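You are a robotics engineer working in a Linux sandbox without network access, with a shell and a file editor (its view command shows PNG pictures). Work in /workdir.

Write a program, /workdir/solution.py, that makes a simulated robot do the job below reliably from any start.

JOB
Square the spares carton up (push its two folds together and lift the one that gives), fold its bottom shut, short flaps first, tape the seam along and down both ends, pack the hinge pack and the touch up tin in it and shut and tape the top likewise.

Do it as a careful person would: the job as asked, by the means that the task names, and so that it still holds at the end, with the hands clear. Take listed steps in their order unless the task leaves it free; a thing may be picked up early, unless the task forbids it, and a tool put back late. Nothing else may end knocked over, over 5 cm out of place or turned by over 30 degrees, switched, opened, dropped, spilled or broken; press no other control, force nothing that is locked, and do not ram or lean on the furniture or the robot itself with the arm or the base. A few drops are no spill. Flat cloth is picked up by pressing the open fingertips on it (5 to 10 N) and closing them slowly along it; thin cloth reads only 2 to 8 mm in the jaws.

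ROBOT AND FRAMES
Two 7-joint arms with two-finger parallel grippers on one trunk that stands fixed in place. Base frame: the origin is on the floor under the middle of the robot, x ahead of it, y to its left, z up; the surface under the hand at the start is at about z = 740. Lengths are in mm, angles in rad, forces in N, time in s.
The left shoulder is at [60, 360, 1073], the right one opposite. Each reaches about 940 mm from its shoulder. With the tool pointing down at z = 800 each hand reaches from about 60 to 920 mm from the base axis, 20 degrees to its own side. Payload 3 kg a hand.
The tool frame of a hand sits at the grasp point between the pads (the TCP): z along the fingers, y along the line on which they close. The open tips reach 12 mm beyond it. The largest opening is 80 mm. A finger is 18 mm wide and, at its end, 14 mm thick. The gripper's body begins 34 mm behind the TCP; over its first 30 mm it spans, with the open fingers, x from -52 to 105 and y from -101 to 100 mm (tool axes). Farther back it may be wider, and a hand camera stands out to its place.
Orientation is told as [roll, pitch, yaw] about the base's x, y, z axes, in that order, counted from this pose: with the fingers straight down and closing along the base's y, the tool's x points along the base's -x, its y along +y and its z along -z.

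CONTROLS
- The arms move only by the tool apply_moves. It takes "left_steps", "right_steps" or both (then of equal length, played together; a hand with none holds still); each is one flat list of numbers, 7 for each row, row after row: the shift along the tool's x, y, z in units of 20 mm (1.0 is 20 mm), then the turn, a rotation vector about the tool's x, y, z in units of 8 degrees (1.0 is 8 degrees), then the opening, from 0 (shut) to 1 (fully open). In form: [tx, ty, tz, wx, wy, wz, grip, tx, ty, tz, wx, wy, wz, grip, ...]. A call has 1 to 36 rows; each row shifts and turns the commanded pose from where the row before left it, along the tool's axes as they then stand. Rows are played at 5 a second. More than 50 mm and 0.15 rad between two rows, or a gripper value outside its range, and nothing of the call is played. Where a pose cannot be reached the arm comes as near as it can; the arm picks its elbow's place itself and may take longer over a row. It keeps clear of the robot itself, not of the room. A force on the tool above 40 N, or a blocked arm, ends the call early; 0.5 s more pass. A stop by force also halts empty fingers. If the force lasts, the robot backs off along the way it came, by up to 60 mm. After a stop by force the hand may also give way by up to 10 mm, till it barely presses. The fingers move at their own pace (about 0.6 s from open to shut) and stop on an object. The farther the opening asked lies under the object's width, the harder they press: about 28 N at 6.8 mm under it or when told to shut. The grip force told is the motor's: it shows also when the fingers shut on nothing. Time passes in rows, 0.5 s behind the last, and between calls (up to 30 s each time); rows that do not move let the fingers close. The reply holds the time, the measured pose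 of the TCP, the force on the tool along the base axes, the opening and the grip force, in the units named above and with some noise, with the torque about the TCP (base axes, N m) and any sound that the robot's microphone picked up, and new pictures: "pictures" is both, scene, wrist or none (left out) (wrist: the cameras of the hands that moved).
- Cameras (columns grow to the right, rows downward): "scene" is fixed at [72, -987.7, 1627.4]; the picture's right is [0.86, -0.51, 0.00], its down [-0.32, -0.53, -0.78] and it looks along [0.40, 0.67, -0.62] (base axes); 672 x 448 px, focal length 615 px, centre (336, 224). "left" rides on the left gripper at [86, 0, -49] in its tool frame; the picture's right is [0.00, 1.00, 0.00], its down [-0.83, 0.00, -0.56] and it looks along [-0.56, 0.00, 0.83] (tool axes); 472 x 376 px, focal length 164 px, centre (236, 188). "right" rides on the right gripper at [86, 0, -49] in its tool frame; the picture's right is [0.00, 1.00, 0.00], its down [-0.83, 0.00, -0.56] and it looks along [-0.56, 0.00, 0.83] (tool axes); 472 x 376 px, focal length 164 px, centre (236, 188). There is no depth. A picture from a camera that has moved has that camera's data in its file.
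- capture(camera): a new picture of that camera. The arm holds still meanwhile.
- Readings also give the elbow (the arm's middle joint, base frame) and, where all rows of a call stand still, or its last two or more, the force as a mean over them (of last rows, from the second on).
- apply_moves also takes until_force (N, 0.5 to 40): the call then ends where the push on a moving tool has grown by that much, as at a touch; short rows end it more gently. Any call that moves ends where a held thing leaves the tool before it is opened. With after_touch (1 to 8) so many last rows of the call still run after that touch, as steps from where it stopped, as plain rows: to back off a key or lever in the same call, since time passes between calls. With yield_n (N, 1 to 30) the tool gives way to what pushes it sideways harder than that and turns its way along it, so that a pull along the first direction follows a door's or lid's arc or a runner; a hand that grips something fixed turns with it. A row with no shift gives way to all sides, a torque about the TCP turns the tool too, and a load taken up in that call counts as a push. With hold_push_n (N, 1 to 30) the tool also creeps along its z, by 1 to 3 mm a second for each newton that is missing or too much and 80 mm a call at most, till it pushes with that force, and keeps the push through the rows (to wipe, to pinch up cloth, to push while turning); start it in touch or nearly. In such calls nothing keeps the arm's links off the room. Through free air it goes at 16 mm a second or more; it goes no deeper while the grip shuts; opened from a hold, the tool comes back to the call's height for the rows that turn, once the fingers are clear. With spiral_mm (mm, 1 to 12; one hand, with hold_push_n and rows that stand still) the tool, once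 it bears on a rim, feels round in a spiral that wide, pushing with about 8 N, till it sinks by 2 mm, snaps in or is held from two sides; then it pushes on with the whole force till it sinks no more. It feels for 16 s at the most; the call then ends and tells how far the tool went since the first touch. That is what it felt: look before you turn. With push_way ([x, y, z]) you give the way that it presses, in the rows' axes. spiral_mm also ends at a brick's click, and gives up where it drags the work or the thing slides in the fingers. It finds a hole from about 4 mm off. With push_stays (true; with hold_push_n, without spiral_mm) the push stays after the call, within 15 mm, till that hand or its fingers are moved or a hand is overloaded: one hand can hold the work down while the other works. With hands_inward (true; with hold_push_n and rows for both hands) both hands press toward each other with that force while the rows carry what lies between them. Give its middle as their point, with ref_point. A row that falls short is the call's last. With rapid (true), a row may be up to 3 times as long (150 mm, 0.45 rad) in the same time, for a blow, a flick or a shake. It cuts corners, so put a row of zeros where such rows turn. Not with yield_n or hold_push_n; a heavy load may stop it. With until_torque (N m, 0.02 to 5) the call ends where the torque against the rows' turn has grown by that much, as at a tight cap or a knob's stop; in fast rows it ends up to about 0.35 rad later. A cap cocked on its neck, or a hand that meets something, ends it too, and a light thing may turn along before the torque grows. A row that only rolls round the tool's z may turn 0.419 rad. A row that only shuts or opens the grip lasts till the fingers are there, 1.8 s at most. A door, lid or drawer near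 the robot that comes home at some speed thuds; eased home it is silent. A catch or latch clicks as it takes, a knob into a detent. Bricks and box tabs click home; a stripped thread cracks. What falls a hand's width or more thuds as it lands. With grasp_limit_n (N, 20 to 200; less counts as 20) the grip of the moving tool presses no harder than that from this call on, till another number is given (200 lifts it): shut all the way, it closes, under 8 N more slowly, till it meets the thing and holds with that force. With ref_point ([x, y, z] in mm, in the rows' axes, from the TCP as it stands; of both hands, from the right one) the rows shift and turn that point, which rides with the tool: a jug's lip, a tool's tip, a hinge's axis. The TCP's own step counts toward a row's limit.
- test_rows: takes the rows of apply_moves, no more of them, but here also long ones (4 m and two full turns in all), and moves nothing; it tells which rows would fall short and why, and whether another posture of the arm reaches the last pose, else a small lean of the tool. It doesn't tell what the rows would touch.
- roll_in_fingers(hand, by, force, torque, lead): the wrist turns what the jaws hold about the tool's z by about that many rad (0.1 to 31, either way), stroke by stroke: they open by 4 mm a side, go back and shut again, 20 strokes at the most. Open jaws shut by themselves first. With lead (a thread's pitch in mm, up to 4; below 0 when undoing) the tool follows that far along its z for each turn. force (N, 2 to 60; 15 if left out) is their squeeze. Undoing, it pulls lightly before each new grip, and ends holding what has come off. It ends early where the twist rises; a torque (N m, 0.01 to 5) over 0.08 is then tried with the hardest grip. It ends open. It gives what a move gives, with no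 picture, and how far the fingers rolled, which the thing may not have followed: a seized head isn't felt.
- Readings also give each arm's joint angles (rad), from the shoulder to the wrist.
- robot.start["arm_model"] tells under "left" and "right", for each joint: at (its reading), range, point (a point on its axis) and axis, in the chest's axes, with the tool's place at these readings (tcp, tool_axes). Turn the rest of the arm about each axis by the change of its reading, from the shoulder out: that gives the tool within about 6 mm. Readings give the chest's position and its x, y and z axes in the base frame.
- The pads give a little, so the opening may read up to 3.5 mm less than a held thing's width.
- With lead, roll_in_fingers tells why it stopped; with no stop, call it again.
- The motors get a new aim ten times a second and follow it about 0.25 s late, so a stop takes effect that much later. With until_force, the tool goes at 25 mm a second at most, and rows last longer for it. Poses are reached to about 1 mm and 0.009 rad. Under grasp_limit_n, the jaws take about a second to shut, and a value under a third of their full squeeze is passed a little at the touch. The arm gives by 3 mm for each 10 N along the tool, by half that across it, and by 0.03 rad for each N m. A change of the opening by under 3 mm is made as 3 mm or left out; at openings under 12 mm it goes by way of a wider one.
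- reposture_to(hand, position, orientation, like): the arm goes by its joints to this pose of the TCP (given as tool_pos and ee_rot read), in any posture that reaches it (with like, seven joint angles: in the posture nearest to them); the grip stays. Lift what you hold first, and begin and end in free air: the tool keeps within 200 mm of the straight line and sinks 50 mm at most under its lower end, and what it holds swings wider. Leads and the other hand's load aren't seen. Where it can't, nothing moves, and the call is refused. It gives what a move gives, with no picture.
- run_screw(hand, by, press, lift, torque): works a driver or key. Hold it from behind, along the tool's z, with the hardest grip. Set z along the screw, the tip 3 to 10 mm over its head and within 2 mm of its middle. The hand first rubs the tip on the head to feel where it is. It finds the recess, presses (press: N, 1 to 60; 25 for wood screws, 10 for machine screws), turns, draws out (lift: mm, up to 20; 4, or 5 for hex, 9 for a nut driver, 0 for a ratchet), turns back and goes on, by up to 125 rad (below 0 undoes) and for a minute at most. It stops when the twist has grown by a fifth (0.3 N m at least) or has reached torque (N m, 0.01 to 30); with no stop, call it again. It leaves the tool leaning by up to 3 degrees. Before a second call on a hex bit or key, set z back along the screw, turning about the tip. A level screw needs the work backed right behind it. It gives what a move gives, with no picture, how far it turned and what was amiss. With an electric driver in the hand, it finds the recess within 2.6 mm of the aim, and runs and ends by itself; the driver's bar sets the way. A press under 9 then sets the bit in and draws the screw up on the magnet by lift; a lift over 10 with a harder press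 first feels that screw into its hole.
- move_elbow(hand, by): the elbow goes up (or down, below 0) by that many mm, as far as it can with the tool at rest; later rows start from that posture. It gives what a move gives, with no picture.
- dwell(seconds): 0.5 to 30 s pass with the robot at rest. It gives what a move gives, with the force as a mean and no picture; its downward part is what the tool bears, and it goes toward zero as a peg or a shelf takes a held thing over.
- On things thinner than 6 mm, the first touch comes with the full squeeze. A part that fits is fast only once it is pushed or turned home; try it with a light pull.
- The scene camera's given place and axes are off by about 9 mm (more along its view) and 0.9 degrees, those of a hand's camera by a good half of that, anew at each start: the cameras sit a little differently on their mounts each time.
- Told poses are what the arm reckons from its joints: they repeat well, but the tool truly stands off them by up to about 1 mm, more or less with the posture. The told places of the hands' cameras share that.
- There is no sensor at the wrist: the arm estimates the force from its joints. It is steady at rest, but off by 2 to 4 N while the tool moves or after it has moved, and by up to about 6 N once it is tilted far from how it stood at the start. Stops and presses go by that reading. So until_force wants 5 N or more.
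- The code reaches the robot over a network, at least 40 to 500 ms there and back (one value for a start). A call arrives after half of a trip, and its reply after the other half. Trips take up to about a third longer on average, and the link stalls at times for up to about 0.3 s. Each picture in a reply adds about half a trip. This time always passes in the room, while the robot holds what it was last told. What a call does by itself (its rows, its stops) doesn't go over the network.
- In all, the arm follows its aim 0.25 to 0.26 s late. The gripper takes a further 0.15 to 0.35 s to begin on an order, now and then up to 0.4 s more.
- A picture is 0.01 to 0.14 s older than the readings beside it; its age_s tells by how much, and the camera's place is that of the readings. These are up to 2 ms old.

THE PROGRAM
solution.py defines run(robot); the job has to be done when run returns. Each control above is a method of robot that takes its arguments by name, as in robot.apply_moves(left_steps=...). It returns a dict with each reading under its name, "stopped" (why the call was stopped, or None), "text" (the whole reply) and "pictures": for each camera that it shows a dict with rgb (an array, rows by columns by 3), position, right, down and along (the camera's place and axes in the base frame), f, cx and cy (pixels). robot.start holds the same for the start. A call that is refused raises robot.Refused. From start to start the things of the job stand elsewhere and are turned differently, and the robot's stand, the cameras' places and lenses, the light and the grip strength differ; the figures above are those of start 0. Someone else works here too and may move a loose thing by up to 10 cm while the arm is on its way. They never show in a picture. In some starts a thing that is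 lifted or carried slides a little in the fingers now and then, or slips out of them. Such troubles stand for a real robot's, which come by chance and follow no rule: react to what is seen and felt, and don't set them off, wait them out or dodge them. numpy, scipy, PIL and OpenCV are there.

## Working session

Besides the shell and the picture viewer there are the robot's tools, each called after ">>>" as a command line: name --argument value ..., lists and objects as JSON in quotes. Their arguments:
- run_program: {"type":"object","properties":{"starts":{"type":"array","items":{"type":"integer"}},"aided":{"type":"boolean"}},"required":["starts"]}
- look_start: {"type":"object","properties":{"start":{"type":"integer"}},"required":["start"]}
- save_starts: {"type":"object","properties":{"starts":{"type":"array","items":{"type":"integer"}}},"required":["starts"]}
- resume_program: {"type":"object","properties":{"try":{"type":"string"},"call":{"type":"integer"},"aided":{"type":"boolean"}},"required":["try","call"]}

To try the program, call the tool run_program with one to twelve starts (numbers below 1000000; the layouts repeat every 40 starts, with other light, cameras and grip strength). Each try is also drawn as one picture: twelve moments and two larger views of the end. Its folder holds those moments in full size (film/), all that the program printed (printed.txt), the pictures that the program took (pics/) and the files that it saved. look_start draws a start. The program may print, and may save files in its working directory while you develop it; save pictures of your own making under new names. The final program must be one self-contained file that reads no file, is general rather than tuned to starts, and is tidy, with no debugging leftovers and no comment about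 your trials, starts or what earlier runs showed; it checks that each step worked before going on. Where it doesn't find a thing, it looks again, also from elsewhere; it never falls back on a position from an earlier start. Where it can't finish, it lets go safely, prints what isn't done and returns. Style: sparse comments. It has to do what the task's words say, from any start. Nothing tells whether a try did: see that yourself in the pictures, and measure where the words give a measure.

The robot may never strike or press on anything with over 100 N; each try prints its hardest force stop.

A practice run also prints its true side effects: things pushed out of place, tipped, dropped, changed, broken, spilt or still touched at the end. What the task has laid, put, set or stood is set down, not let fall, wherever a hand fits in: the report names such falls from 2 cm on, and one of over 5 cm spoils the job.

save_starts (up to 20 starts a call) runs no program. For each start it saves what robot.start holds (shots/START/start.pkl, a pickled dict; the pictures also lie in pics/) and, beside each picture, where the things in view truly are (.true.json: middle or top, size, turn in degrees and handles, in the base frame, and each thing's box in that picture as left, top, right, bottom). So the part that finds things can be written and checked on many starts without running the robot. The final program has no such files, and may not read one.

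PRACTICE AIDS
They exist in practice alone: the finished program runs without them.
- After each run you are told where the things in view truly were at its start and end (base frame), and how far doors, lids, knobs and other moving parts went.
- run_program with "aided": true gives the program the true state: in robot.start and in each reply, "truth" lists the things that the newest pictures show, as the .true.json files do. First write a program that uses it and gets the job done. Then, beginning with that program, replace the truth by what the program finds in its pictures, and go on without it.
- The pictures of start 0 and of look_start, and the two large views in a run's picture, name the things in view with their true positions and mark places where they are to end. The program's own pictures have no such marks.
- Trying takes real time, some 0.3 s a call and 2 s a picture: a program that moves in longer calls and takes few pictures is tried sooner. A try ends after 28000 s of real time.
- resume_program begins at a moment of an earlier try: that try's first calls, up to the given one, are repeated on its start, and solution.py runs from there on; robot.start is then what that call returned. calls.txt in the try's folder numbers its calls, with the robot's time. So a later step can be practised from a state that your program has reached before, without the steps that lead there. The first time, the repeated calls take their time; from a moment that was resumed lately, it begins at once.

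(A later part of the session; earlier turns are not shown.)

View /workdir/v/a.png

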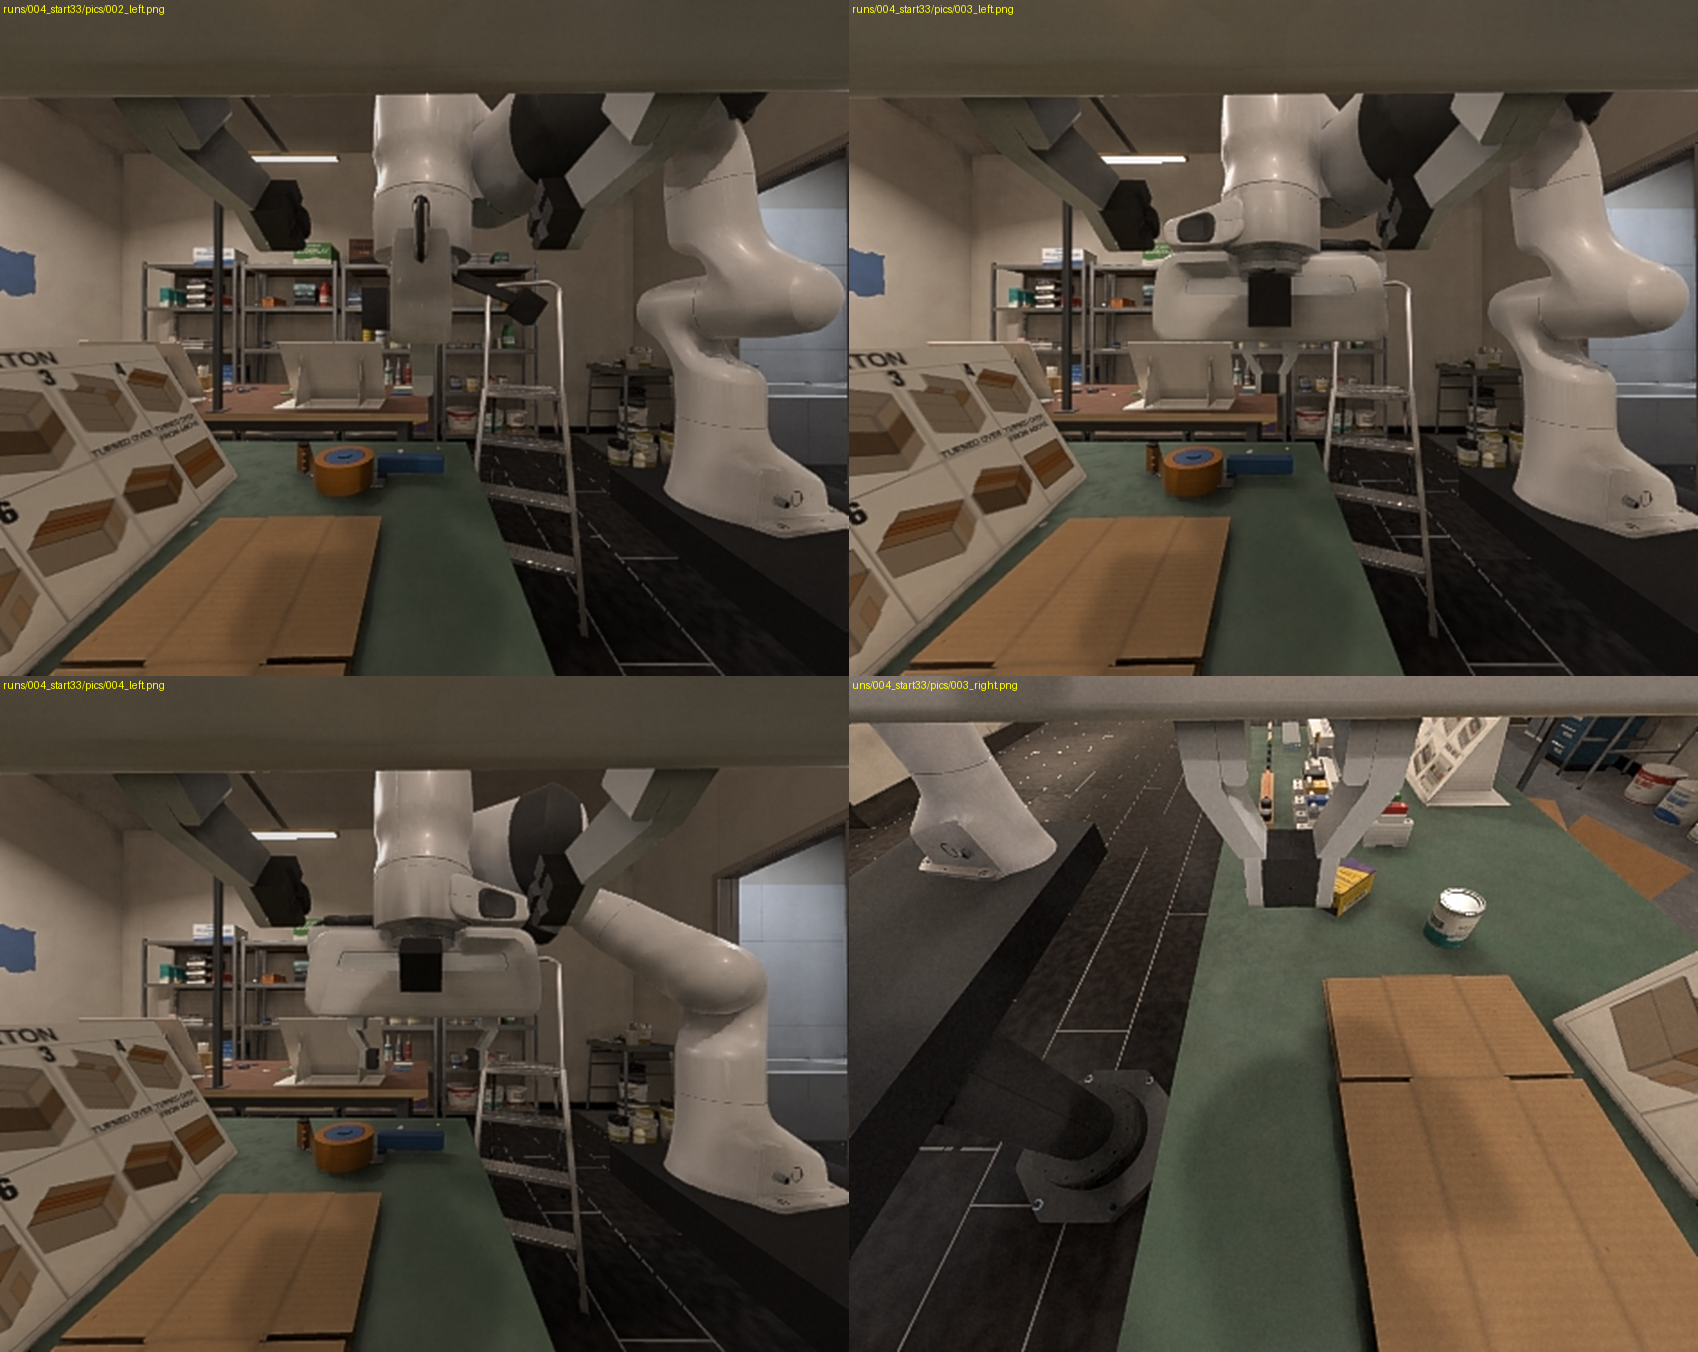

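```bash
cd /workdir; cat > dev/vis.py <<'E'
import json,numpy as np,cv2
from PIL import Image
def load(f):
    c=json.load(open(f[:-4]+'.json')); c['rgb']=np.array(Image.open(f).convert('RGB')); return c
def proj(c,P):
    d=P-np.array(c['position']); z=d@np.array(c['along'])
    return c['cx']+c['f']*(d@np.array(c['right']))/z, c['cy']+c['f']*(d@np.array(c['down']))/z,z
def rect(c,o,a,b,ra,rb,sc=4,grid=20):
    o,a,b=map(lambda v:np.array(v,float),(o,a,b))
    A,B=np.meshgrid(np.arange(ra[0],ra[1],1/sc),np.arange(rb[0],rb[1],1/sc))
    u,v,z=proj(c,o+A[...,None]*a+B[...,None]*b)
    im=cv2.remap(c['rgb'],(u-.5).astype('f4'),(v-.5).astype('f4'),cv2.INTER_CUBIC)
    ov=im.copy()
    for t in range(int(np.ceil(ra[0]/grid))*grid,ra[1],grid):
        x=int((t-ra[0])*sc);cv2.line(ov,(x,0),(x,9999),(0,255,255));cv2.putText(im,str(t),(x,12),0,.4,(255,255,0));cv2.putText(ov,str(t),(x,12),0,.4,(255,255,0))
    for t in range(int(np.ceil(rb[0]/grid))*grid,rb[1],grid):
        y=int((t-rb[0])*sc);cv2.line(ov,(0,y),(9999,y),(0,255,255));cv2.putText(im,str(t),(0,y),0,.4,(255,255,0));cv2.putText(ov,str(t),(0,y),0,.4,(255,255,0))
    return cv2.addWeighted(im,.75,ov,.25,0)
def save(ims,cols,f='/workdir/v/a.png'):
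    h=max(i.shape[0] for i in ims);w=max(i.shape[1] for i in ims)
    W=np.zeros((h*((len(ims)+cols-1)//cols),w*cols,3),np.uint8)
    for k,i in enumerate(ims): W[k//cols*h:k//cols*h+i.shape[0],k%cols*w:k%cols*w+i.shape[1]]=i if i.ndim==3 else i[...,None]
    Image.fromarray(W).save(f)
E
cd dev; python3 - <<'E'
from vis import *
P='../runs/004_start33/pics/'
a=rect(load(P+'002_left.png'),(559.3,-121,979.3),(-1,0,0),(0,0,-1),(-80,130),(-180,30))
b=rect(load(P+'003_left.png'),(560.7,-119.2,980.8),(-1,0,0),(0,0,-1),(-115,115),(-180,30))
P='../runs/003_start29/pics/'
t=np.radians(10);ex=np.array([np.cos(t),np.sin(t),0]);ey=np.array([-np.sin(t),np.cos(t),0])
c=rect(load(P+'003_right.png'),(620,-479,794),ex,-ey,(40,260),(-120,40))
d=rect(load(P+'005_right.png'),(620,-479,787),ex,-ey,(-80,140),(-120,40))
save([a,b,c,d],2)
E
```

```text
(no output)
```

View /workdir/v/a.png

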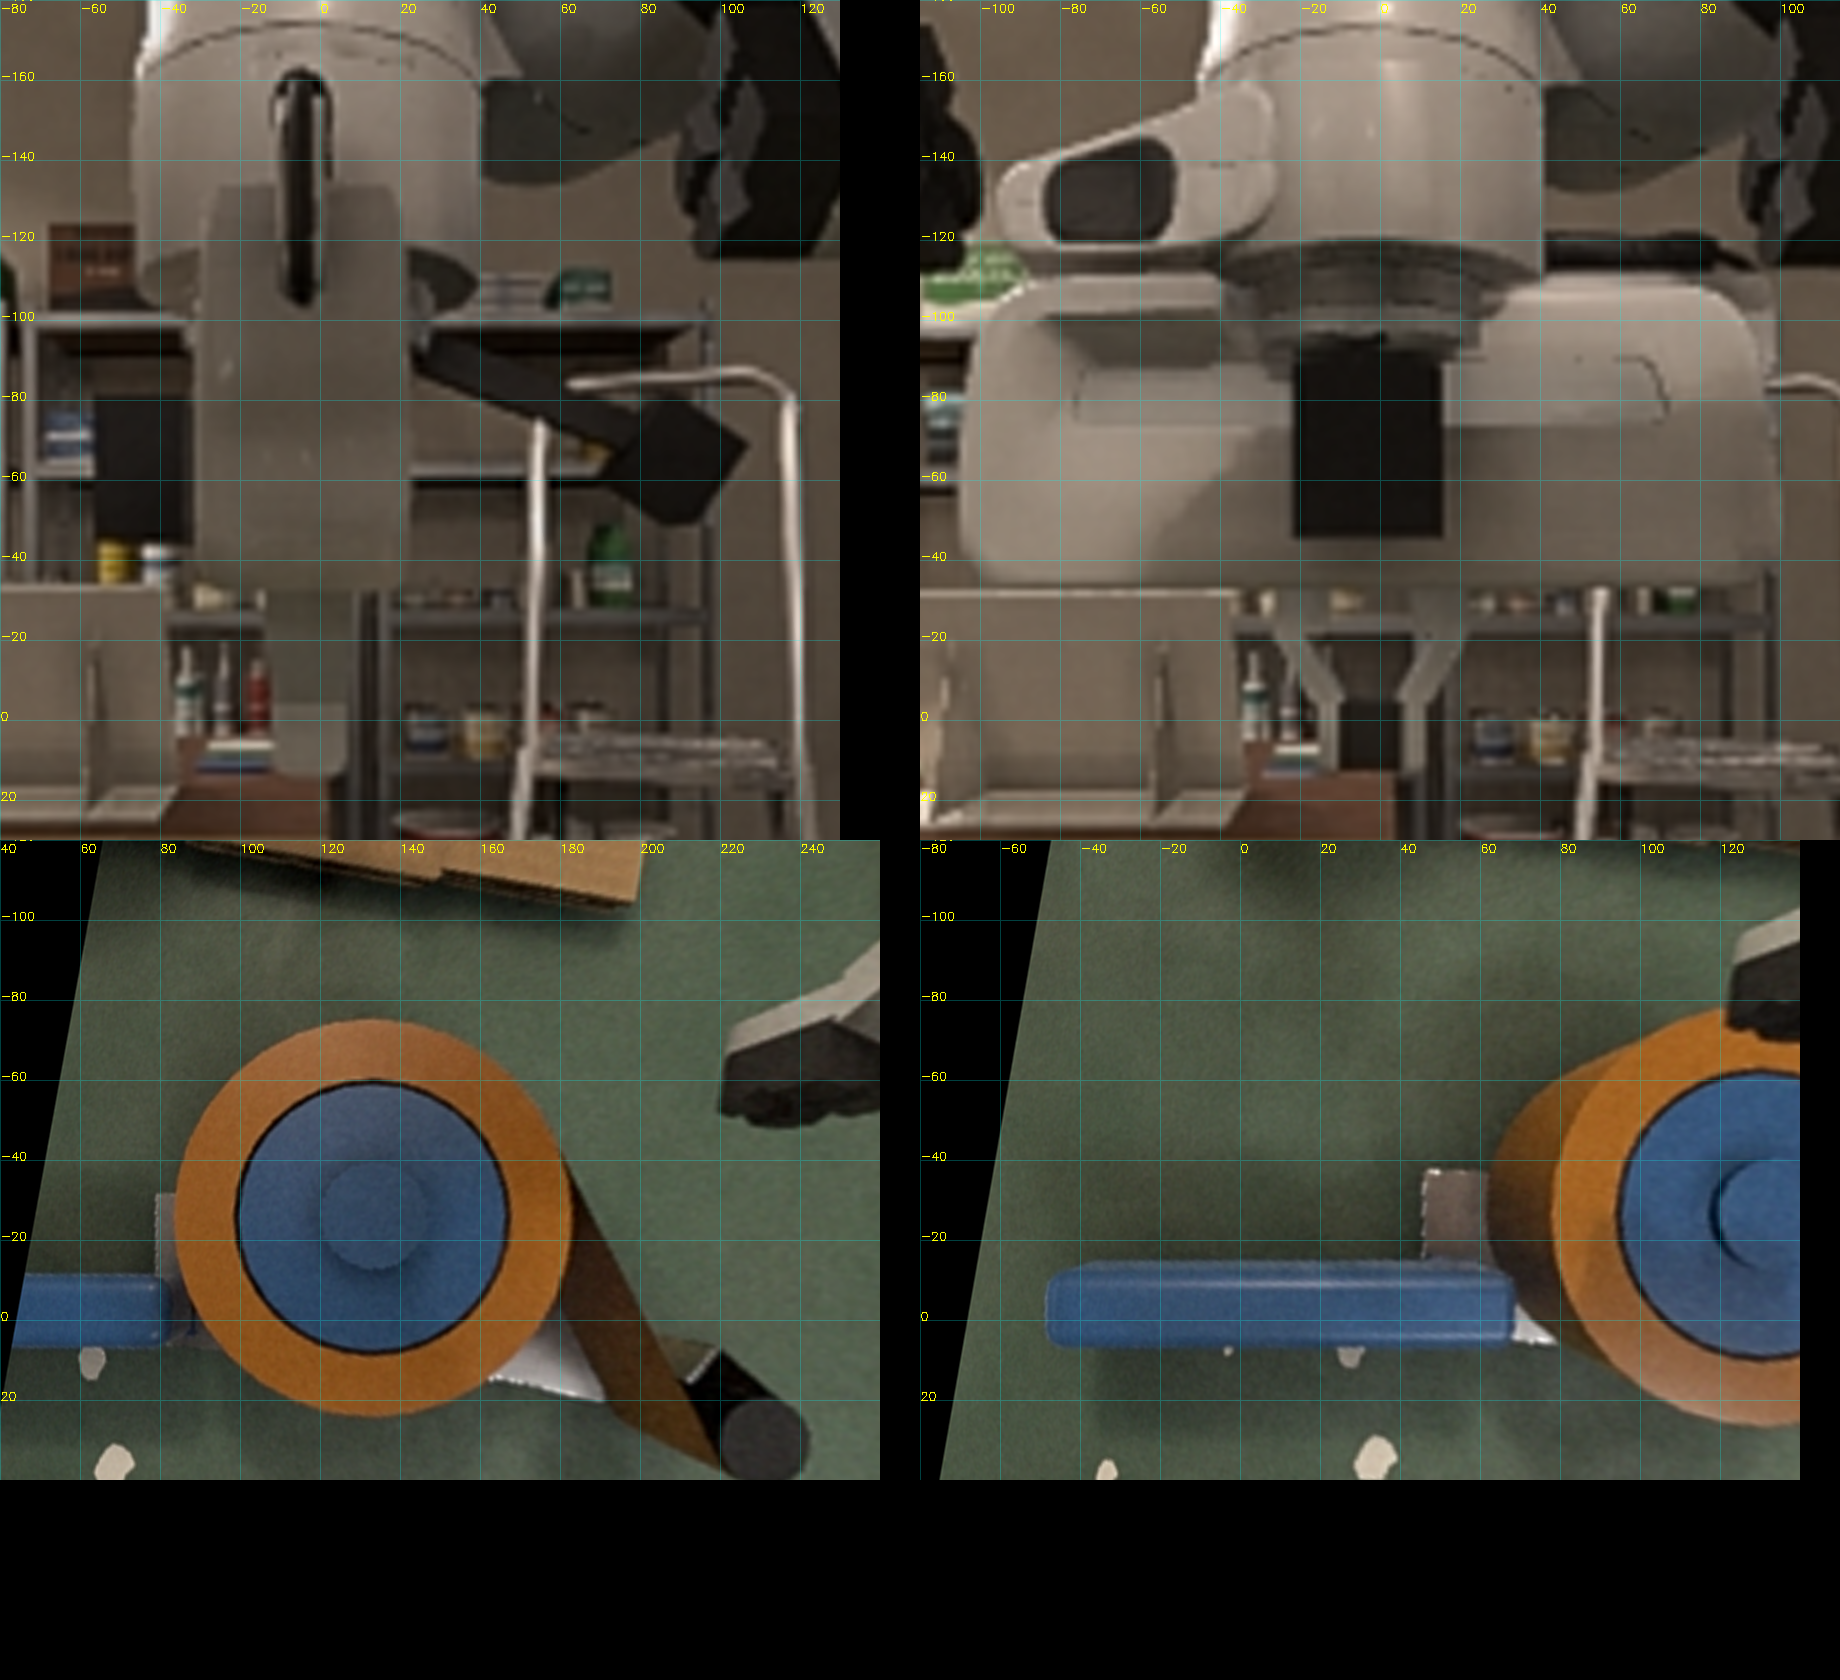

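```bash
cd /workdir; cat > dev/lib0.py <<'E'
import numpy as np, json, pickle
from scipy.spatial.transform import Rotation as Rot
np.set_printoptions(precision=2,suppress=True,linewidth=200)
R0=np.diag([-1.,1.,-1.])
def A(*a): return np.array(a,float)
def rot(axis,deg):
    a=np.asarray(axis,float); return Rot.from_rotvec(a/np.linalg.norm(a)*np.radians(deg)).as_matrix()
def sin(d): return np.sin(np.radians(d))
def cos(d): return np.cos(np.radians(d))
X,Y,Z=np.eye(3)
class Bot:
    def __init__(s,robot):
        s.r=robot; s.last=robot.start; s.g={h:s.last[h+'_gripper_width']/80 for h in('left','right')}
        for h in s.g:
            if s.last[h+'_grasp_force']>5: s.g[h]=0.
        s.cmd={h:s.pose(h) for h in s.g}; s.n=0
    def pose(s,h):
        return np.array(s.last[h+'_tool_pos']),Rot.from_euler('xyz',s.last[h+'_ee_rot']).as_matrix()@R0
    def F(s,h): return np.array(s.last[h+'_wrist_force'])
    def go(s,left=None,right=None,step=40,turn=.13,**kw):
        W={h:(w if isinstance(w,list) else [w]) for h,w in(('left',left),('right',right)) if w is not None}
        cur=s.cmd; rows={h:[] for h in W}
        for i in range(len(next(iter(W.values())))):
            n=1
            for h in W:
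                p,R=W[h][i][:2]
                n=max(n,int(np.ceil(np.linalg.norm(p-cur[h][0])/step)),int(np.ceil(Rot.from_matrix(cur[h][1].T@R).magnitude()/turn)))
            for h in W:
                p,R=W[h][i][:2]
                if len(W[h][i])>2: s.g[h]=W[h][i][2]
                p0,Ra=cur[h]; w=Rot.from_matrix(Ra.T@R).as_rotvec()/n
                for k in range(n):
                    Rk=Ra@Rot.from_rotvec(w*k).as_matrix()
                    rows[h].append([*(Rk.T@(p-p0)/n/20),*(np.degrees(w)/8),min(1,max(0,s.g[h]))])
                cur[h]=(p,R)
        N=len(next(iter(rows.values())))
        pics=kw.pop('pictures',None)
        for i in range(0,N,36):
            a={h+'_steps':[float(x) for r in rows[h][i:i+36] for x in r] for h in rows}
            if pics and i+36>=N: a['pictures']=pics
            s.last=s.r.apply_moves(**a,**kw); s.n+=1
            odd=[l for l in s.last['text'].split('\n') if not l.startswith(('clock','left_','right_','chest','left joints allow','right joints allow'))]
            if odd: print(f'  [{s.n}]',' | '.join(odd)[:260])
            if s.last['stopped'] or 'out of reach' in s.last['text'] or 'hold_push_n' in kw or 'yield_n' in kw:
                for h in W: s.cmd[h]=s.pose(h)
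                break
        return s.last
    def rel(s,left=None,right=None,**kw):
        return s.go(**{h:(s.cmd[h][0]+d,s.cmd[h][1]) for h,d in(('left',left),('right',right)) if d is not None},**kw)
    def grip(s,h,g,**kw): return s.go(**{h:(*s.cmd[h],g)},**kw)
    def T(s): return {t['name'].replace('spares carton ','').replace('spares carton','front wall'):t for t in s.last.get('truth',[])}
    def say(s,tag='',more=()):
        T=s.T(); o=f'#{s.n} {tag}'
        for h in('left','right'): o+=f" {h[0].upper()}{s.pose(h)[0].round(1)} F{s.F(h).round(1)}"
        o+=' '+' '.join(''.join(w[0] for w in k.split())+f"={t['now']:.0f}" for k,t in sorted(T.items()) if 'now' in t)
        for k in more:
            if k in T: o+=f"\n     {k} "+str({a:v for a,v in T[k].items() if a in('centre','yaw','tilt','axis','pivot','handles')})
        print(o)
E
cat dev/lib0.py > solution.py; cat >> solution.py <<'E'
def run(robot):
    b=Bot(robot)
    c=A(650,-30,740)
    RL=rot(X,-50)@rot(Z,90)@R0; RR=rot(Z,90)@R0
    b.go(left=(c+A(0,200,150),RL,.5),right=(c+A(0,-190,150),RR,.5))
    pl=c+A(0,182,16)
    b.go(left=(pl,RL),right=(c+A(0,-188,14),RR),step=25,pictures='both'); b.say('down')
    b.rel(right=25*Y,step=2,until_force=7); b.say('touch',['front wall'])
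    p0=b.cmd['right'][0]
    def arc(t): return p0+A(0,142*(1-cos(t))+1,142*sin(t)-4)
    for a in([4,6,8,10],[14,18,22,26,30],range(35,61,5),range(65,91,5)):
        b.go(right=[(arc(t),RR) for t in a],left=[(pl,RL) for t in a],step=8,pictures='both'); b.say('arc',['front wall'])
    b.go(right=[(arc(t),RR) for t in range(85,55,-5)],step=8); b.say('back')
    b.rel(right=-60*Y,pictures='both',step=8);b.say('free')
    b.last=robot.dwell(seconds=10);b.say('dwell')
E
```

```text
(no output)
```

>>> run_program --starts '[36]' --aided true

```text
start 36: the program ran to its end; ended at 37 s after 10 calls; force stops 0; side effects: none; picture: runs/005_start36/film.png
truly, at the start (base frame, mm): spares carton middle [650.0, 40.0, 742.0], turned -90.0 degrees; hinge pack middle [604.0, 305.0, 760.0], turned -20.0 degrees; spares carton inside top [608.0, 40.0, 813.0], turned -90.0 degrees; touch up tin middle [780.0, 295.0, 769.0], turned -169.0 degrees; spares carton back bottom flap middle [566.0, -100.0, 751.0], turned to 0.0 degrees (shut 90.0, open 0.0); spares carton back wall middle [650.0, -100.0, 751.0], turned to 178.0 degrees (shut 90.0, open 0.0); thumb screw middle [535.0, 610.0, 758.0], turned -90.0 degrees; spares carton front bottom flap middle [566.0, 40.0, 742.0], turned to 0.0 degrees (shut 90.0, open 0.0); spares carton back top flap middle [734.0, -100.0, 751.0], turned to 0.0 degrees (shut 90.0, open 0.0); spares carton left bottom flap middle [570.0, 70.0, 748.0], turned to 0.0 degrees (shut 90.0, open 0.0); spares carton left wall middle [650.0, 70.0, 748.0], turned to 2.0 degrees (shut 90.0, open 0.0); blue tape gun middle [659.0, -346.0, 769.0], turned 10.0 degrees; fault current switch middle [635.0, 640.0, 778.0], turned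 -90.0 degrees; spares carton front top flap middle [734.0, 40.0, 742.0], turned to 0.0 degrees (shut 90.0, open 0.0); spares carton left top flap middle [730.0, 70.0, 748.0], turned to 0.0 degrees (shut 90.0, open 0.0); circuit breaker middle [635.0, 575.0, 778.0], turned -90.0 degrees
truly, at the end (base frame, mm): spares carton middle [651.0, 48.0, 742.0], turned -90.0 degrees; hinge pack middle [604.0, 305.0, 760.0], turned -20.0 degrees; spares carton inside top [609.0, 48.0, 813.0], turned -90.0 degrees; touch up tin middle [780.0, 295.0, 769.0], turned -169.0 degrees; spares carton left wall middle [651.0, 78.0, 748.0], turned to 2.0 degrees (shut 90.0, open 0.0); spares carton left bottom flap middle [571.0, 78.0, 748.0], turned to 0.0 degrees (shut 90.0, open 0.0); spares carton left top flap middle [731.0, 77.0, 748.0], turned to 0.0 degrees (shut 90.0, open 0.0); spares carton front bottom flap middle [567.0, 48.0, 742.0], turned to 0.0 degrees (shut 90.0, open 0.0); spares carton front top flap middle [735.0, 47.0, 742.0], turned to 0.0 degrees (shut 90.0, open 0.0); spares carton right wall middle [650.0, -123.0, 744.0], turned to 2.0 degrees (shut 90.0, open 0.0); spares carton back wall middle [650.0, -92.0, 751.0], turned to 178.0 degrees (shut 90.0, open 0.0); spares carton right bottom flap middle [570.0, -122.0, 744.0], turned to -0.0 degrees (shut 90.0, open 0.0); spares carton right top flap middle [730.0, -123.0, 744.0], turned to -0.0 degrees (shut 90.0, open 0.0); spares carton back bottom flap middle [567.0, -92.0, 751.0], turned to 0.0 degrees (shut 90.0, open 0.0); spares carton back top flap middle [734.0, -93.0, 751.0], turned to 0.0 degrees (shut 90.0, open 0.0); blue tape gun middle [659.0, -346.0, 769.0], turned 10.0 degrees
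truly, parts that move: spares carton back bottom flap turns from 90 (shut) to 0 (open) degrees: 0 at the start, 0 to 0 on the way, 0 at the end; spares carton back wall turns from 90 (shut) to 0 (open) degrees: 178 at the start, 178 to 178 on the way, 178 at the end; spares carton front bottom flap turns from 90 (shut) to 0 (open) degrees: 0 at the start, 0 to 0 on the way, 0 at the end; spares carton back top flap turns from 90 (shut) to 0 (open) degrees: 0 at the start, 0 to 0 on the way, 0 at the end; spares carton left bottom flap turns from 90 (shut) to 0 (open) degrees: 0 at the start, 0 to 0 on the way, 0 at the end; spares carton left wall turns from 90 (shut) to 0 (open) degrees: 2 at the start, 2 to 2 on the way, 2 at the end; spares carton front top flap turns from 90 (shut) to 0 (open) degrees: 0 at the start, 0 to 0 on the way, 0 at the end; spares carton left top flap turns from 90 (shut) to 0 (open) degrees: 0 at the start, 0 to 0 on the way, 0 at the end
#2 down L[649.8 152.3 756.1] F[-1.5 -1.3 -2.4] R[ 649.9 -218.2  754.6] F[-0.5 -0.1  0. ] bbf=0 btf=0 bw=178 fbf=0 ftf=0 lbf=0 ltf=0 lw=2 rbf=-0 rtf=-0 rw=2
  [3] stopped in row 12 (right hand): the force on the tool changed by as much as was asked; the commanded pose now lies on the row's line, as far along as the tool got
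#3 touch L[650.1 154.8 756.9] F[-1.8 -1.5 -2.5] R[ 649.7 -200.6  754.8] F[-0.6 -0.5 -0.4] bbf=0 btf=0 bw=178 fbf=0 ftf=0 lbf=0 ltf=0 lw=2 rbf=-0 rtf=-0 rw=2
     front wall {'centre': [651.0, 48.0, 742.0], 'yaw': -90.0, 'tilt': 0}
#4 arc L[650.2 154.9 757.1] F[-1.4 -1.6 -2.3] R[ 649.7 -197.9  775.6] F[ 0.9 -0.3 -0.6] bbf=0 btf=0 bw=178 fbf=0 ftf=0 lbf=0 ltf=0 lw=2 rbf=-0 rtf=-0 rw=2
     front wall {'centre': [651.0, 48.0, 742.0], 'yaw': -90.0, 'tilt': 0}
#5 arc L[650.1 154.9 756.9] F[-1.9 -1.5 -1.7] R[ 649.3 -181.1  821.3] F[-0.4  0.2 -1.5] bbf=0 btf=0 bw=178 fbf=0 ftf=0 lbf=0 ltf=0 lw=2 rbf=-0 rtf=-0 rw=2
     front wall {'centre': [651.0, 48.0, 742.0], 'yaw': -90.0, 'tilt': 0}
#6 arc L[650.1 154.8 756.8] F[-1.6 -1.6 -2.9] R[ 649.4 -129.2  873.8] F[ 0.7 -2.2 -0.9] bbf=0 btf=0 bw=178 fbf=0 ftf=0 lbf=0 ltf=0 lw=2 rbf=-0 rtf=-0 rw=2
     front wall {'centre': [651.0, 48.0, 742.0], 'yaw': -90.0, 'tilt': 0}
#7 arc L[650.1 154.7 756.8] F[-1.5 -1.7 -3.1] R[649.4 -57.9 893. ] F[1.1 0.3 0.1] bbf=0 btf=0 bw=178 fbf=0 ftf=0 lbf=0 ltf=0 lw=2
     front wall {'centre': [651.0, 48.0, 742.0], 'yaw': -90.0, 'tilt': 0}
#8 back L[650.1 154.7 756.7] F[-1.6 -1.8 -3.1] R[ 649.1 -128.8  874.1] F[ 0.4 -1.6 -0.6] bbf=0 btf=0 bw=178 fbf=0 ftf=0 lbf=0 ltf=0 lw=2
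#9 free L[650.2 154.7 756.6] F[-1.3 -1.3 -3. ] R[ 649.5 -189.1  873.7] F[-0.8  0.  -0.8] bbf=0 btf=0 bw=178 fbf=0 ftf=0 lbf=0 ltf=0 lw=2 rbf=-0 rtf=-0 rw=2
#9 dwell L[650.2 154.7 756.6] F[-1.7 -1.9 -3.2] R[ 649.5 -188.9  873.6] F[-0.7 -0.1 -0.7] bbf=0 btf=0 bw=178 fbf=0 ftf=0 lbf=0 ltf=0 lw=2 rbf=-0 rtf=-0 rw=2
```

```bash
cd /workdir; cat dev/lib0.py > solution.py; cat >> solution.py <<'E'
def run(robot):
    b=Bot(robot)
    c=A(650,-30,740)
    RL=rot(X,-50)@rot(Z,90)@R0; RR=rot(Z,90)@R0
    b.go(left=(c+A(0,200,150),RL,.5),right=(c+A(0,-190,150),RR,.5))
    pl=c+A(0,182,16)
    b.go(left=(pl,RL),right=(c+A(0,-188,14),RR),step=25,pictures='both'); b.say('down')
    b.rel(right=25*Y,step=2,until_force=7); b.say('touch',['front wall'])
    b.cmd['left']=b.pose('left'); pl=b.cmd['left'][0]
    for i in range(8):
        b.rel(right=1*Y); b.say('sq')
        if b.F('right')[1]<-10: break
    p0=b.cmd['right'][0]
    def arc(t): return p0+A(0,142*(1-cos(t)),142*sin(t)-4)
    for a in([4,6,8,10],[14,18,22,26,30],range(35,61,5),range(65,91,5)):
        b.go(right=[(arc(t),RR) for t in a],step=8,pictures='both'); b.say('arc',['front wall'])
    b.go(right=[(arc(t),RR) for t in range(85,55,-5)],step=8); b.say('back')
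    b.rel(right=-60*Y,pictures='both',step=8);b.say('free')
    b.last=robot.dwell(seconds=10);b.say('dwell')
E
```

```text
(no output)
```

>>> run_program --starts '[36]' --aided true

```text
start 36: the program ran to its end; ended at 44 s after 18 calls; force stops 1, the hardest at 45 N; side effects: spares carton left is still touched; picture: runs/006_start36/film.png
truly, at the start (base frame, mm): spares carton middle [650.0, 40.0, 742.0], turned -90.0 degrees; hinge pack middle [604.0, 305.0, 760.0], turned -20.0 degrees; spares carton inside top [608.0, 40.0, 813.0], turned -90.0 degrees; touch up tin middle [780.0, 295.0, 769.0], turned -169.0 degrees; spares carton back bottom flap middle [566.0, -100.0, 751.0], turned to 0.0 degrees (shut 90.0, open 0.0); spares carton back wall middle [650.0, -100.0, 751.0], turned to 178.0 degrees (shut 90.0, open 0.0); thumb screw middle [535.0, 610.0, 758.0], turned -90.0 degrees; spares carton front bottom flap middle [566.0, 40.0, 742.0], turned to 0.0 degrees (shut 90.0, open 0.0); spares carton back top flap middle [734.0, -100.0, 751.0], turned to 0.0 degrees (shut 90.0, open 0.0); spares carton left bottom flap middle [570.0, 70.0, 748.0], turned to 0.0 degrees (shut 90.0, open 0.0); spares carton left wall middle [650.0, 70.0, 748.0], turned to 2.0 degrees (shut 90.0, open 0.0); blue tape gun middle [659.0, -346.0, 769.0], turned 10.0 degrees; fault current switch middle [635.0, 640.0, 778.0], turned -90.0 degrees; spares carton front top flap middle [734.0, 40.0, 742.0], turned to 0.0 degrees (shut 90.0, open 0.0); spares carton left top flap middle [730.0, 70.0, 748.0], turned to 0.0 degrees (shut 90.0, open 0.0); circuit breaker middle [635.0, 575.0, 778.0], turned -90.0 degrees
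truly, at the end (base frame, mm): spares carton middle [655.0, 70.0, 742.0], turned -90.0 degrees; hinge pack middle [604.0, 305.0, 760.0], turned -20.0 degrees; spares carton inside top [613.0, 70.0, 813.0], turned -90.0 degrees; touch up tin middle [780.0, 295.0, 769.0], turned -169.0 degrees; spares carton left wall middle [655.0, 100.0, 748.0], turned to 2.0 degrees (shut 90.0, open 0.0); spares carton left bottom flap middle [575.0, 100.0, 748.0], turned to 0.0 degrees (shut 90.0, open 0.0); spares carton left top flap middle [735.0, 100.0, 748.0], turned to 0.1 degrees (shut 90.0, open 0.0); spares carton front bottom flap middle [571.0, 70.0, 742.0], turned to 0.0 degrees (shut 90.0, open 0.0); spares carton front top flap middle [739.0, 70.0, 742.0], turned to 0.0 degrees (shut 90.0, open 0.0); spares carton right wall middle [655.0, -101.0, 744.0], turned to 2.0 degrees (shut 90.0, open 0.0); spares carton back wall middle [655.0, -70.0, 751.0], turned to 178.0 degrees (shut 90.0, open 0.0); spares carton right bottom flap middle [575.0, -100.0, 744.0], turned to 0.1 degrees (shut 90.0, open 0.0); spares carton right top flap middle [735.0, -100.0, 744.0], turned to 0.1 degrees (shut 90.0, open 0.0); spares carton back bottom flap middle [571.0, -70.0, 750.0], turned to 0.3 degrees (shut 90.0, open 0.0); spares carton back top flap middle [739.0, -70.0, 750.0], turned to 0.3 degrees (shut 90.0, open 0.0); blue tape gun middle [659.0, -346.0, 769.0], turned 10.0 degrees
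truly, parts that move: spares carton back bottom flap turns from 90 (shut) to 0 (open) degrees: 0 at the start, 0 to 0.3 on the way, 0.3 at the end; spares carton back wall turns from 90 (shut) to 0 (open) degrees: 178 at the start, 178 to 178 on the way, 178 at the end; spares carton front bottom flap turns from 90 (shut) to 0 (open) degrees: 0 at the start, 0 to 0 on the way, 0 at the end; spares carton back top flap turns from 90 (shut) to 0 (open) degrees: 0 at the start, 0 to 0.3 on the way, 0.3 at the end; spares carton left bottom flap turns from 90 (shut) to 0 (open) degrees: 0 at the start, 0 to 0 on the way, 0 at the end; spares carton left wall turns from 90 (shut) to 0 (open) degrees: 2 at the start, 2 to 2 on the way, 2 at the end; spares carton front top flap turns from 90 (shut) to 0 (open) degrees: 0 at the start, 0 to 0 on the way, 0 at the end; spares carton left top flap turns from 90 (shut) to 0 (open) degrees: 0 at the start, 0 to 0.1 on the way, 0.1 at the end
=0 lbf=0 ltf=0 lw=2 rbf=-0 rtf=-0 rw=2
#7 sq L[650.4 155.4 757.1] F[-1.4  1.5 -2.4] R[ 649.9 -199.6  755.1] F[ 0.3 -4.  -0.1] bbf=0 btf=0 bw=178 fbf=0 ftf=0 lbf=0 ltf=0 lw=2 rbf=-0 rtf=-0 rw=2
#8 sq L[650.3 155.6 756.9] F[-1.7  1.9 -2.4] R[ 649.8 -199.3  755.1] F[ 0.4 -4.5  0. ] bbf=0 btf=0 bw=178 fbf=0 ftf=0 lbf=0 ltf=0 lw=2 rbf=-0 rtf=-0 rw=2
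#9 sq L[650.6 156.4 757.2] F[-1.8  3.2 -1.9] R[ 650.  -198.2  755. ] F[ 0.6 -5.9  0.6] bbf=0 btf=0 bw=178 fbf=0 ftf=0 lbf=0 ltf=0 lw=2 rbf=-0 rtf=-0 rw=2
#10 sq L[650.7 156.7 757.3] F[-1.9  4.  -2. ] R[ 650.3 -197.8  755. ] F[ 0.5 -6.6  0.6] bbf=0 btf=0 bw=178 fbf=0 ftf=0 lbf=0 ltf=0 lw=2 rbf=-0 rtf=-0 rw=2
#11 sq L[650.9 157.4 757.4] F[-2.1  4.8 -1.8] R[ 650.4 -197.1  755. ] F[ 0.7 -7.6  0.9] bbf=0 btf=0 bw=178 fbf=0 ftf=0 lbf=0 ltf=0 lw=2 rbf=-0 rtf=-0 rw=2
#12 arc L[650.7 158.4 757.5] F[-2.1  6.4 -2. ] R[ 650.6 -195.4  774.7] F[ 0.  -9.8 -0.2] bbf=0 btf=0 bw=178 fbf=0 ftf=0 lbf=0 ltf=0 lw=2 rbf=-0 rtf=-0 rw=2
     front wall {'centre': [652.0, 52.0, 748.0], 'yaw': -90.0, 'tilt': 3}
#13 arc L[651.9 163.5 757.7] F[-2.2 14.6 -2. ] R[ 651.3 -183.6  822.8] F[  1.7 -18.4   2.7] bbf=0 btf=0 bw=178 fbf=0 ftf=0 lbf=0 ltf=0 lw=2 rbf=-0 rtf=-0 rw=2
     front wall {'centre': [653.0, 59.0, 762.0], 'yaw': -90.0, 'tilt': 12}
  [14] stops so far: 1, the hardest at 45 N | stopped in row 10 (right hand): the force on the tool passed its limit at 45 N (the readings are from after the stop); the commanded pose is now the measured one
#14 arc L[654.4 173.4 760.5] F[-0.4  0.8 -0.1] R[ 654.  -158.9  864.6] F[ 0.8 -0.5 -1.5] bbf=0 btf=0 bw=178 fbf=0 ftf=0 lbf=0 ltf=0 lw=2 rbf=0 rtf=0 rw=2
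     front wall {'centre': [655.0, 70.0, 742.0], 'yaw': -90.0, 'tilt': 0}
  [15] stops so far: 1, the hardest at 45 N
#15 arc L[654.5 173.4 760.2] F[-1.4  1.8  0.6] R[650.5 -52.4 893.9] F[ 0.3 -0.2  0. ] bbf=0 btf=0 bw=178 fbf=0 ftf=0 lbf=0 ltf=0 lw=2
     front wall {'centre': [655.0, 70.0, 742.0], 'yaw': -90.0, 'tilt': 0}
  [16] stops so far: 1, the hardest at 45 N
#16 back L[654.6 173.4 760.2] F[-1.8  1.8  0.7] R[ 650.2 -123.6  874.5] F[-0.2 -1.2 -0.3] bbf=0 btf=0 bw=178 fbf=0 ftf=0 lbf=0 ltf=0 lw=2
  [17] stops so far: 1, the hardest at 45 N
#17 free L[654.6 173.3 760.1] F[-1.5  1.8  0.4] R[ 650.1 -183.3  874.4] F[-0.3 -0.4 -1.7] bbf=0 btf=0 bw=178 fbf=0 ftf=0 lbf=0 ltf=0 lw=2 rbf=0 rtf=0 rw=2
#17 dwell L[654.6 173.2 760.1] F[-1.1  1.3  0.5] R[ 650.  -183.   874.4] F[-0.2 -0.4 -1.6] bbf=0 btf=0 bw=178 fbf=0 ftf=0 lbf=0 ltf=0 lw=2 rbf=0 rtf=0 rw=2
```

```bash
cd /workdir; sed -i "s/{t\['now'\]:.0f}/{t['now']:g}/" dev/lib0.py; cat dev/lib0.py > solution.py; cat >> solution.py <<'E'
def run(robot):
    b=Bot(robot)
    c=A(650,-30,740)
    def RL(t): return rot(X,-t)@rot(Z,-90)@R0
    def RR(t): return rot(X,t)@rot(Z,90)@R0
    e=A(-9,0,12)
    b.go(left=(c+A(0,200,150),RL(0),.3),right=(c+A(0,-190,150),RR(0),.3),pictures='both')
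    for tl,hl,tr,hr in[(0,1,0,1),(5,2,-10,3),(8,3,8,9),(8,2,8,7.5),(8,4,8,10)]:
        y=b.T()['front wall']['centre'][1]
        pl=A(650,y+105,740+hl)-RL(tl)@e; pr=A(650,y-245,740+hr)-RR(tr)@e
        b.go(left=[(pl+10*Z,RL(tl)),(pl,RL(tl))],right=[(pr+10*Z,RR(tr)),(pr,RR(tr))],step=20)
        print(tl,hl,tr,hr)
        for d in(10,8,8):
            b.rel(left=-d*Y,right=d*Y,step=2); b.say('sq')
            if b.T()['left wall']['now']>4: return
        b.rel(right=12*Z,step=3); b.say('lift')
        if b.T()['left wall']['now']>4: return
        b.rel(right=-12*Z,step=3)
        b.rel(left=26*Y,right=-26*Y,step=6)
E
```

```text
(no output)
```

>>> run_program --starts '[36]' --aided true

```text
start 36: the program ran to its end; ended at 35 s after 20 calls; force stops 3, the hardest at 41 N; side effects: spares carton is still touched; spares carton right is still touched; spares carton back is still touched; spares carton left is still touched; picture: runs/007_start36/film.png
truly, at the start (base frame, mm): spares carton middle [650.0, 40.0, 742.0], turned -90.0 degrees; hinge pack middle [604.0, 305.0, 760.0], turned -20.0 degrees; spares carton inside top [608.0, 40.0, 813.0], turned -90.0 degrees; touch up tin middle [780.0, 295.0, 769.0], turned -169.0 degrees; spares carton back bottom flap middle [566.0, -100.0, 751.0], turned to 0.0 degrees (shut 90.0, open 0.0); spares carton back wall middle [650.0, -100.0, 751.0], turned to 178.0 degrees (shut 90.0, open 0.0); thumb screw middle [535.0, 610.0, 758.0], turned -90.0 degrees; spares carton front bottom flap middle [566.0, 40.0, 742.0], turned to 0.0 degrees (shut 90.0, open 0.0); spares carton back top flap middle [734.0, -100.0, 751.0], turned to 0.0 degrees (shut 90.0, open 0.0); spares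 carton left bottom flap middle [570.0, 70.0, 748.0], turned to 0.0 degrees (shut 90.0, open 0.0); spares carton left wall middle [650.0, 70.0, 748.0], turned to 2.0 degrees (shut 90.0, open 0.0); blue tape gun middle [659.0, -346.0, 769.0], turned 10.0 degrees; fault current switch middle [635.0, 640.0, 778.0], turned -90.0 degrees; spares carton front top flap middle [734.0, 40.0, 742.0], turned to 0.0 degrees (shut 90.0, open 0.0); spares carton left top flap middle [730.0, 70.0, 748.0], turned to 0.0 degrees (shut 90.0, open 0.0); circuit breaker middle [635.0, 575.0, 778.0], turned -90.0 degrees
truly, at the end (base frame, mm): spares carton middle [656.0, 41.0, 742.0], turned -90.0 degrees; hinge pack middle [604.0, 305.0, 760.0], turned -20.0 degrees; touch up tin middle [780.0, 295.0, 769.0], turned -169.0 degrees; spares carton left wall middle [656.0, 72.0, 755.0], turned to 7.5 degrees (shut 90.0, open 0.0); spares carton right wall middle [655.0, -129.0, 751.0], turned to 7.5 degrees (shut 90.0, open 0.0); spares carton back wall middle [656.0, -98.0, 764.0], turned to 172.5 degrees (shut 90.0, open 0.0); spares carton left bottom flap middle [576.0, 72.0, 755.0], turned to 0.0 degrees (shut 90.0, open 0.0); spares carton right bottom flap middle [576.0, -129.0, 751.0], turned to -0.0 degrees (shut 90.0, open 0.0); spares carton left top flap middle [736.0, 71.0, 755.0], turned to 0.0 degrees (shut 90.0, open 0.0); spares carton right top flap middle [735.0, -129.0, 751.0], turned to -0.0 degrees (shut 90.0, open 0.0); blue tape gun middle [659.0, -346.0, 769.0], turned 10.0 degrees; spares carton back bottom flap middle [572.0, -98.0, 764.0], turned to 0.0 degrees (shut 90.0, open 0.0); spares carton front bottom flap middle [572.0, 41.0, 742.0], turned to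 0.0 degrees (shut 90.0, open 0.0); spares carton front top flap middle [740.0, 41.0, 742.0], turned to 0.0 degrees (shut 90.0, open 0.0); spares carton back top flap middle [739.0, -98.0, 764.0], turned to 0.0 degrees (shut 90.0, open 0.0); spares carton leaflet middle [989.0, -40.0, 873.0], turned -90.0 degrees
truly, parts that move: spares carton back bottom flap turns from 90 (shut) to 0 (open) degrees: 0 at the start, 0 to 0 on the way, 0 at the end; spares carton back wall turns from 90 (shut) to 0 (open) degrees: 178 at the start, 172.5 to 178 on the way, 172.5 at the end; spares carton front bottom flap turns from 90 (shut) to 0 (open) degrees: 0 at the start, 0 to 0 on the way, 0 at the end; spares carton back top flap turns from 90 (shut) to 0 (open) degrees: 0 at the start, 0 to 0 on the way, 0 at the end; spares carton left bottom flap turns from 90 (shut) to 0 (open) degrees: 0 at the start, 0 to 0 on the way, 0 at the end; spares carton left wall turns from 90 (shut) to 0 (open) degrees: 2 at the start, 2 to 7.5 on the way, 7.5 at the end; spares carton front top flap turns from 90 (shut) to 0 (open) degrees: 0 at the start, 0 to 0 on the way, 0 at the end; spares carton left top flap turns from 90 (shut) to 0 (open) degrees: 0 at the start, 0 to 0 on the way, 0 at the end
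2 -2.5 -0.8] bbf=0 btf=0 bw=178 fbf=0 ftf=0 lbf=0 ltf=0 lw=2 rbf=-0 rtf=-0 rw=2
  [6] stops so far: 1, the hardest at 40 N
#6 lift L[653.4 148.1 753.5] F[-1.8  2.5 -0.4] R[ 651.3 -208.5  766. ] F[-0.6  0.  -1.7] bbf=0 btf=0 bw=178 fbf=0 ftf=0 lbf=0 ltf=0 lw=2 rbf=-0 rtf=-0 rw=2
  [7] stops so far: 1, the hardest at 40 N
  [8] stops so far: 1, the hardest at 40 N
  [9] stops so far: 1, the hardest at 40 N
5 2 -10 3
  [10] stops so far: 1, the hardest at 40 N
#10 sq L[651.  150.4 752.9] F[-1.3 10.6  1.5] R[ 650.7 -206.4  756.2] F[ -0.7 -11.5   1.8] bbf=0 btf=0 bw=178 fbf=0 ftf=0 lbf=0 ltf=0 lw=2 rbf=-0 rtf=-0 rw=2
  [11] stops so far: 1, the hardest at 40 N
#11 sq L[651.8 150.1 752.8] F[-1.5 23.5  2.8] R[ 651.2 -206.2  756.2] F[  0.4 -23.9   3.5] bbf=0 btf=0 bw=178 fbf=0 ftf=0 lbf=0 ltf=0 lw=2 rbf=-0 rtf=-0 rw=2
  [12] stops so far: 2, the hardest at 41 N | stopped in row 4 (right hand): the force on the tool passed its limit at 41 N (the readings are from after the stop); the commanded pose is now the measured one
#12 sq L[652.6 150.5 752.8] F[-0.6  1.7  0. ] R[ 651.7 -206.1  756.2] F[ 0.6 -1.5  0. ] bbf=0 btf=0 bw=178 fbf=0 ftf=0 lbf=0 ltf=0 lw=2 rbf=-0 rtf=-0 rw=2
  [13] stops so far: 2, the hardest at 41 N
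#13 lift L[652.4 150.  752.9] F[-0.9  0.6 -0.6] R[ 651.8 -206.6  767.2] F[ 0.7 -1.6 -1.8] bbf=0 btf=0 bw=178 fbf=0 ftf=0 lbf=0 ltf=0 lw=2 rbf=-0 rtf=-0 rw=2
  [14] stops so far: 2, the hardest at 41 N
  [15] stops so far: 2, the hardest at 41 N
  [16] stops so far: 3, the hardest at 41 N | stopped in row 4 (left hand): the force on the tool passed its limit at 40 N (the readings are from after the stop); the commanded pose is now the measured one
8 3 8 9
  [17] stops so far: 3, the hardest at 41 N
#17 sq L[650.6 150.4 753.4] F[-0.4  8.5 -0.2] R[ 649.8 -209.3  759.4] F[-1.2 -8.  -0.6] bbf=0 btf=0 bw=178 fbf=0 ftf=0 lbf=0 ltf=0 lw=2 rbf=-0 rtf=-0 rw=2
  [18] stops so far: 3, the hardest at 41 N
#18 sq L[651.9 150.2 753.3] F[-1.6 23.2  2.5] R[ 651.1 -208.8  759.5] F[ -1.3 -23.6   0.7] bbf=0 btf=0 bw=178 fbf=0 ftf=0 lbf=0 ltf=0 lw=2 rbf=-0 rtf=-0 rw=2
  [19] stops so far: 3, the hardest at 41 N
#19 sq L[653.2 150.  753.2] F[-2.2 37.2  2.9] R[ 651.9 -208.6  759.4] F[ -0.7 -37.5   0.8] bbf=0 btf=0 bw=178 fbf=0 ftf=0 lbf=0 ltf=0 lw=2 rbf=-0 rtf=-0 rw=2
  [20] stops so far: 3, the hardest at 41 N
#20 lift L[653.2 150.1 753.2] F[-1.9 37.2  3.2] R[ 651.6 -207.5  772.6] F[  1.  -37.3   2.5] bbf=0 btf=0 bw=172.6 fbf=0 ftf=0 lbf=0 ltf=0 lw=7.4 rbf=-0 rtf=-0 rw=7.4
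```

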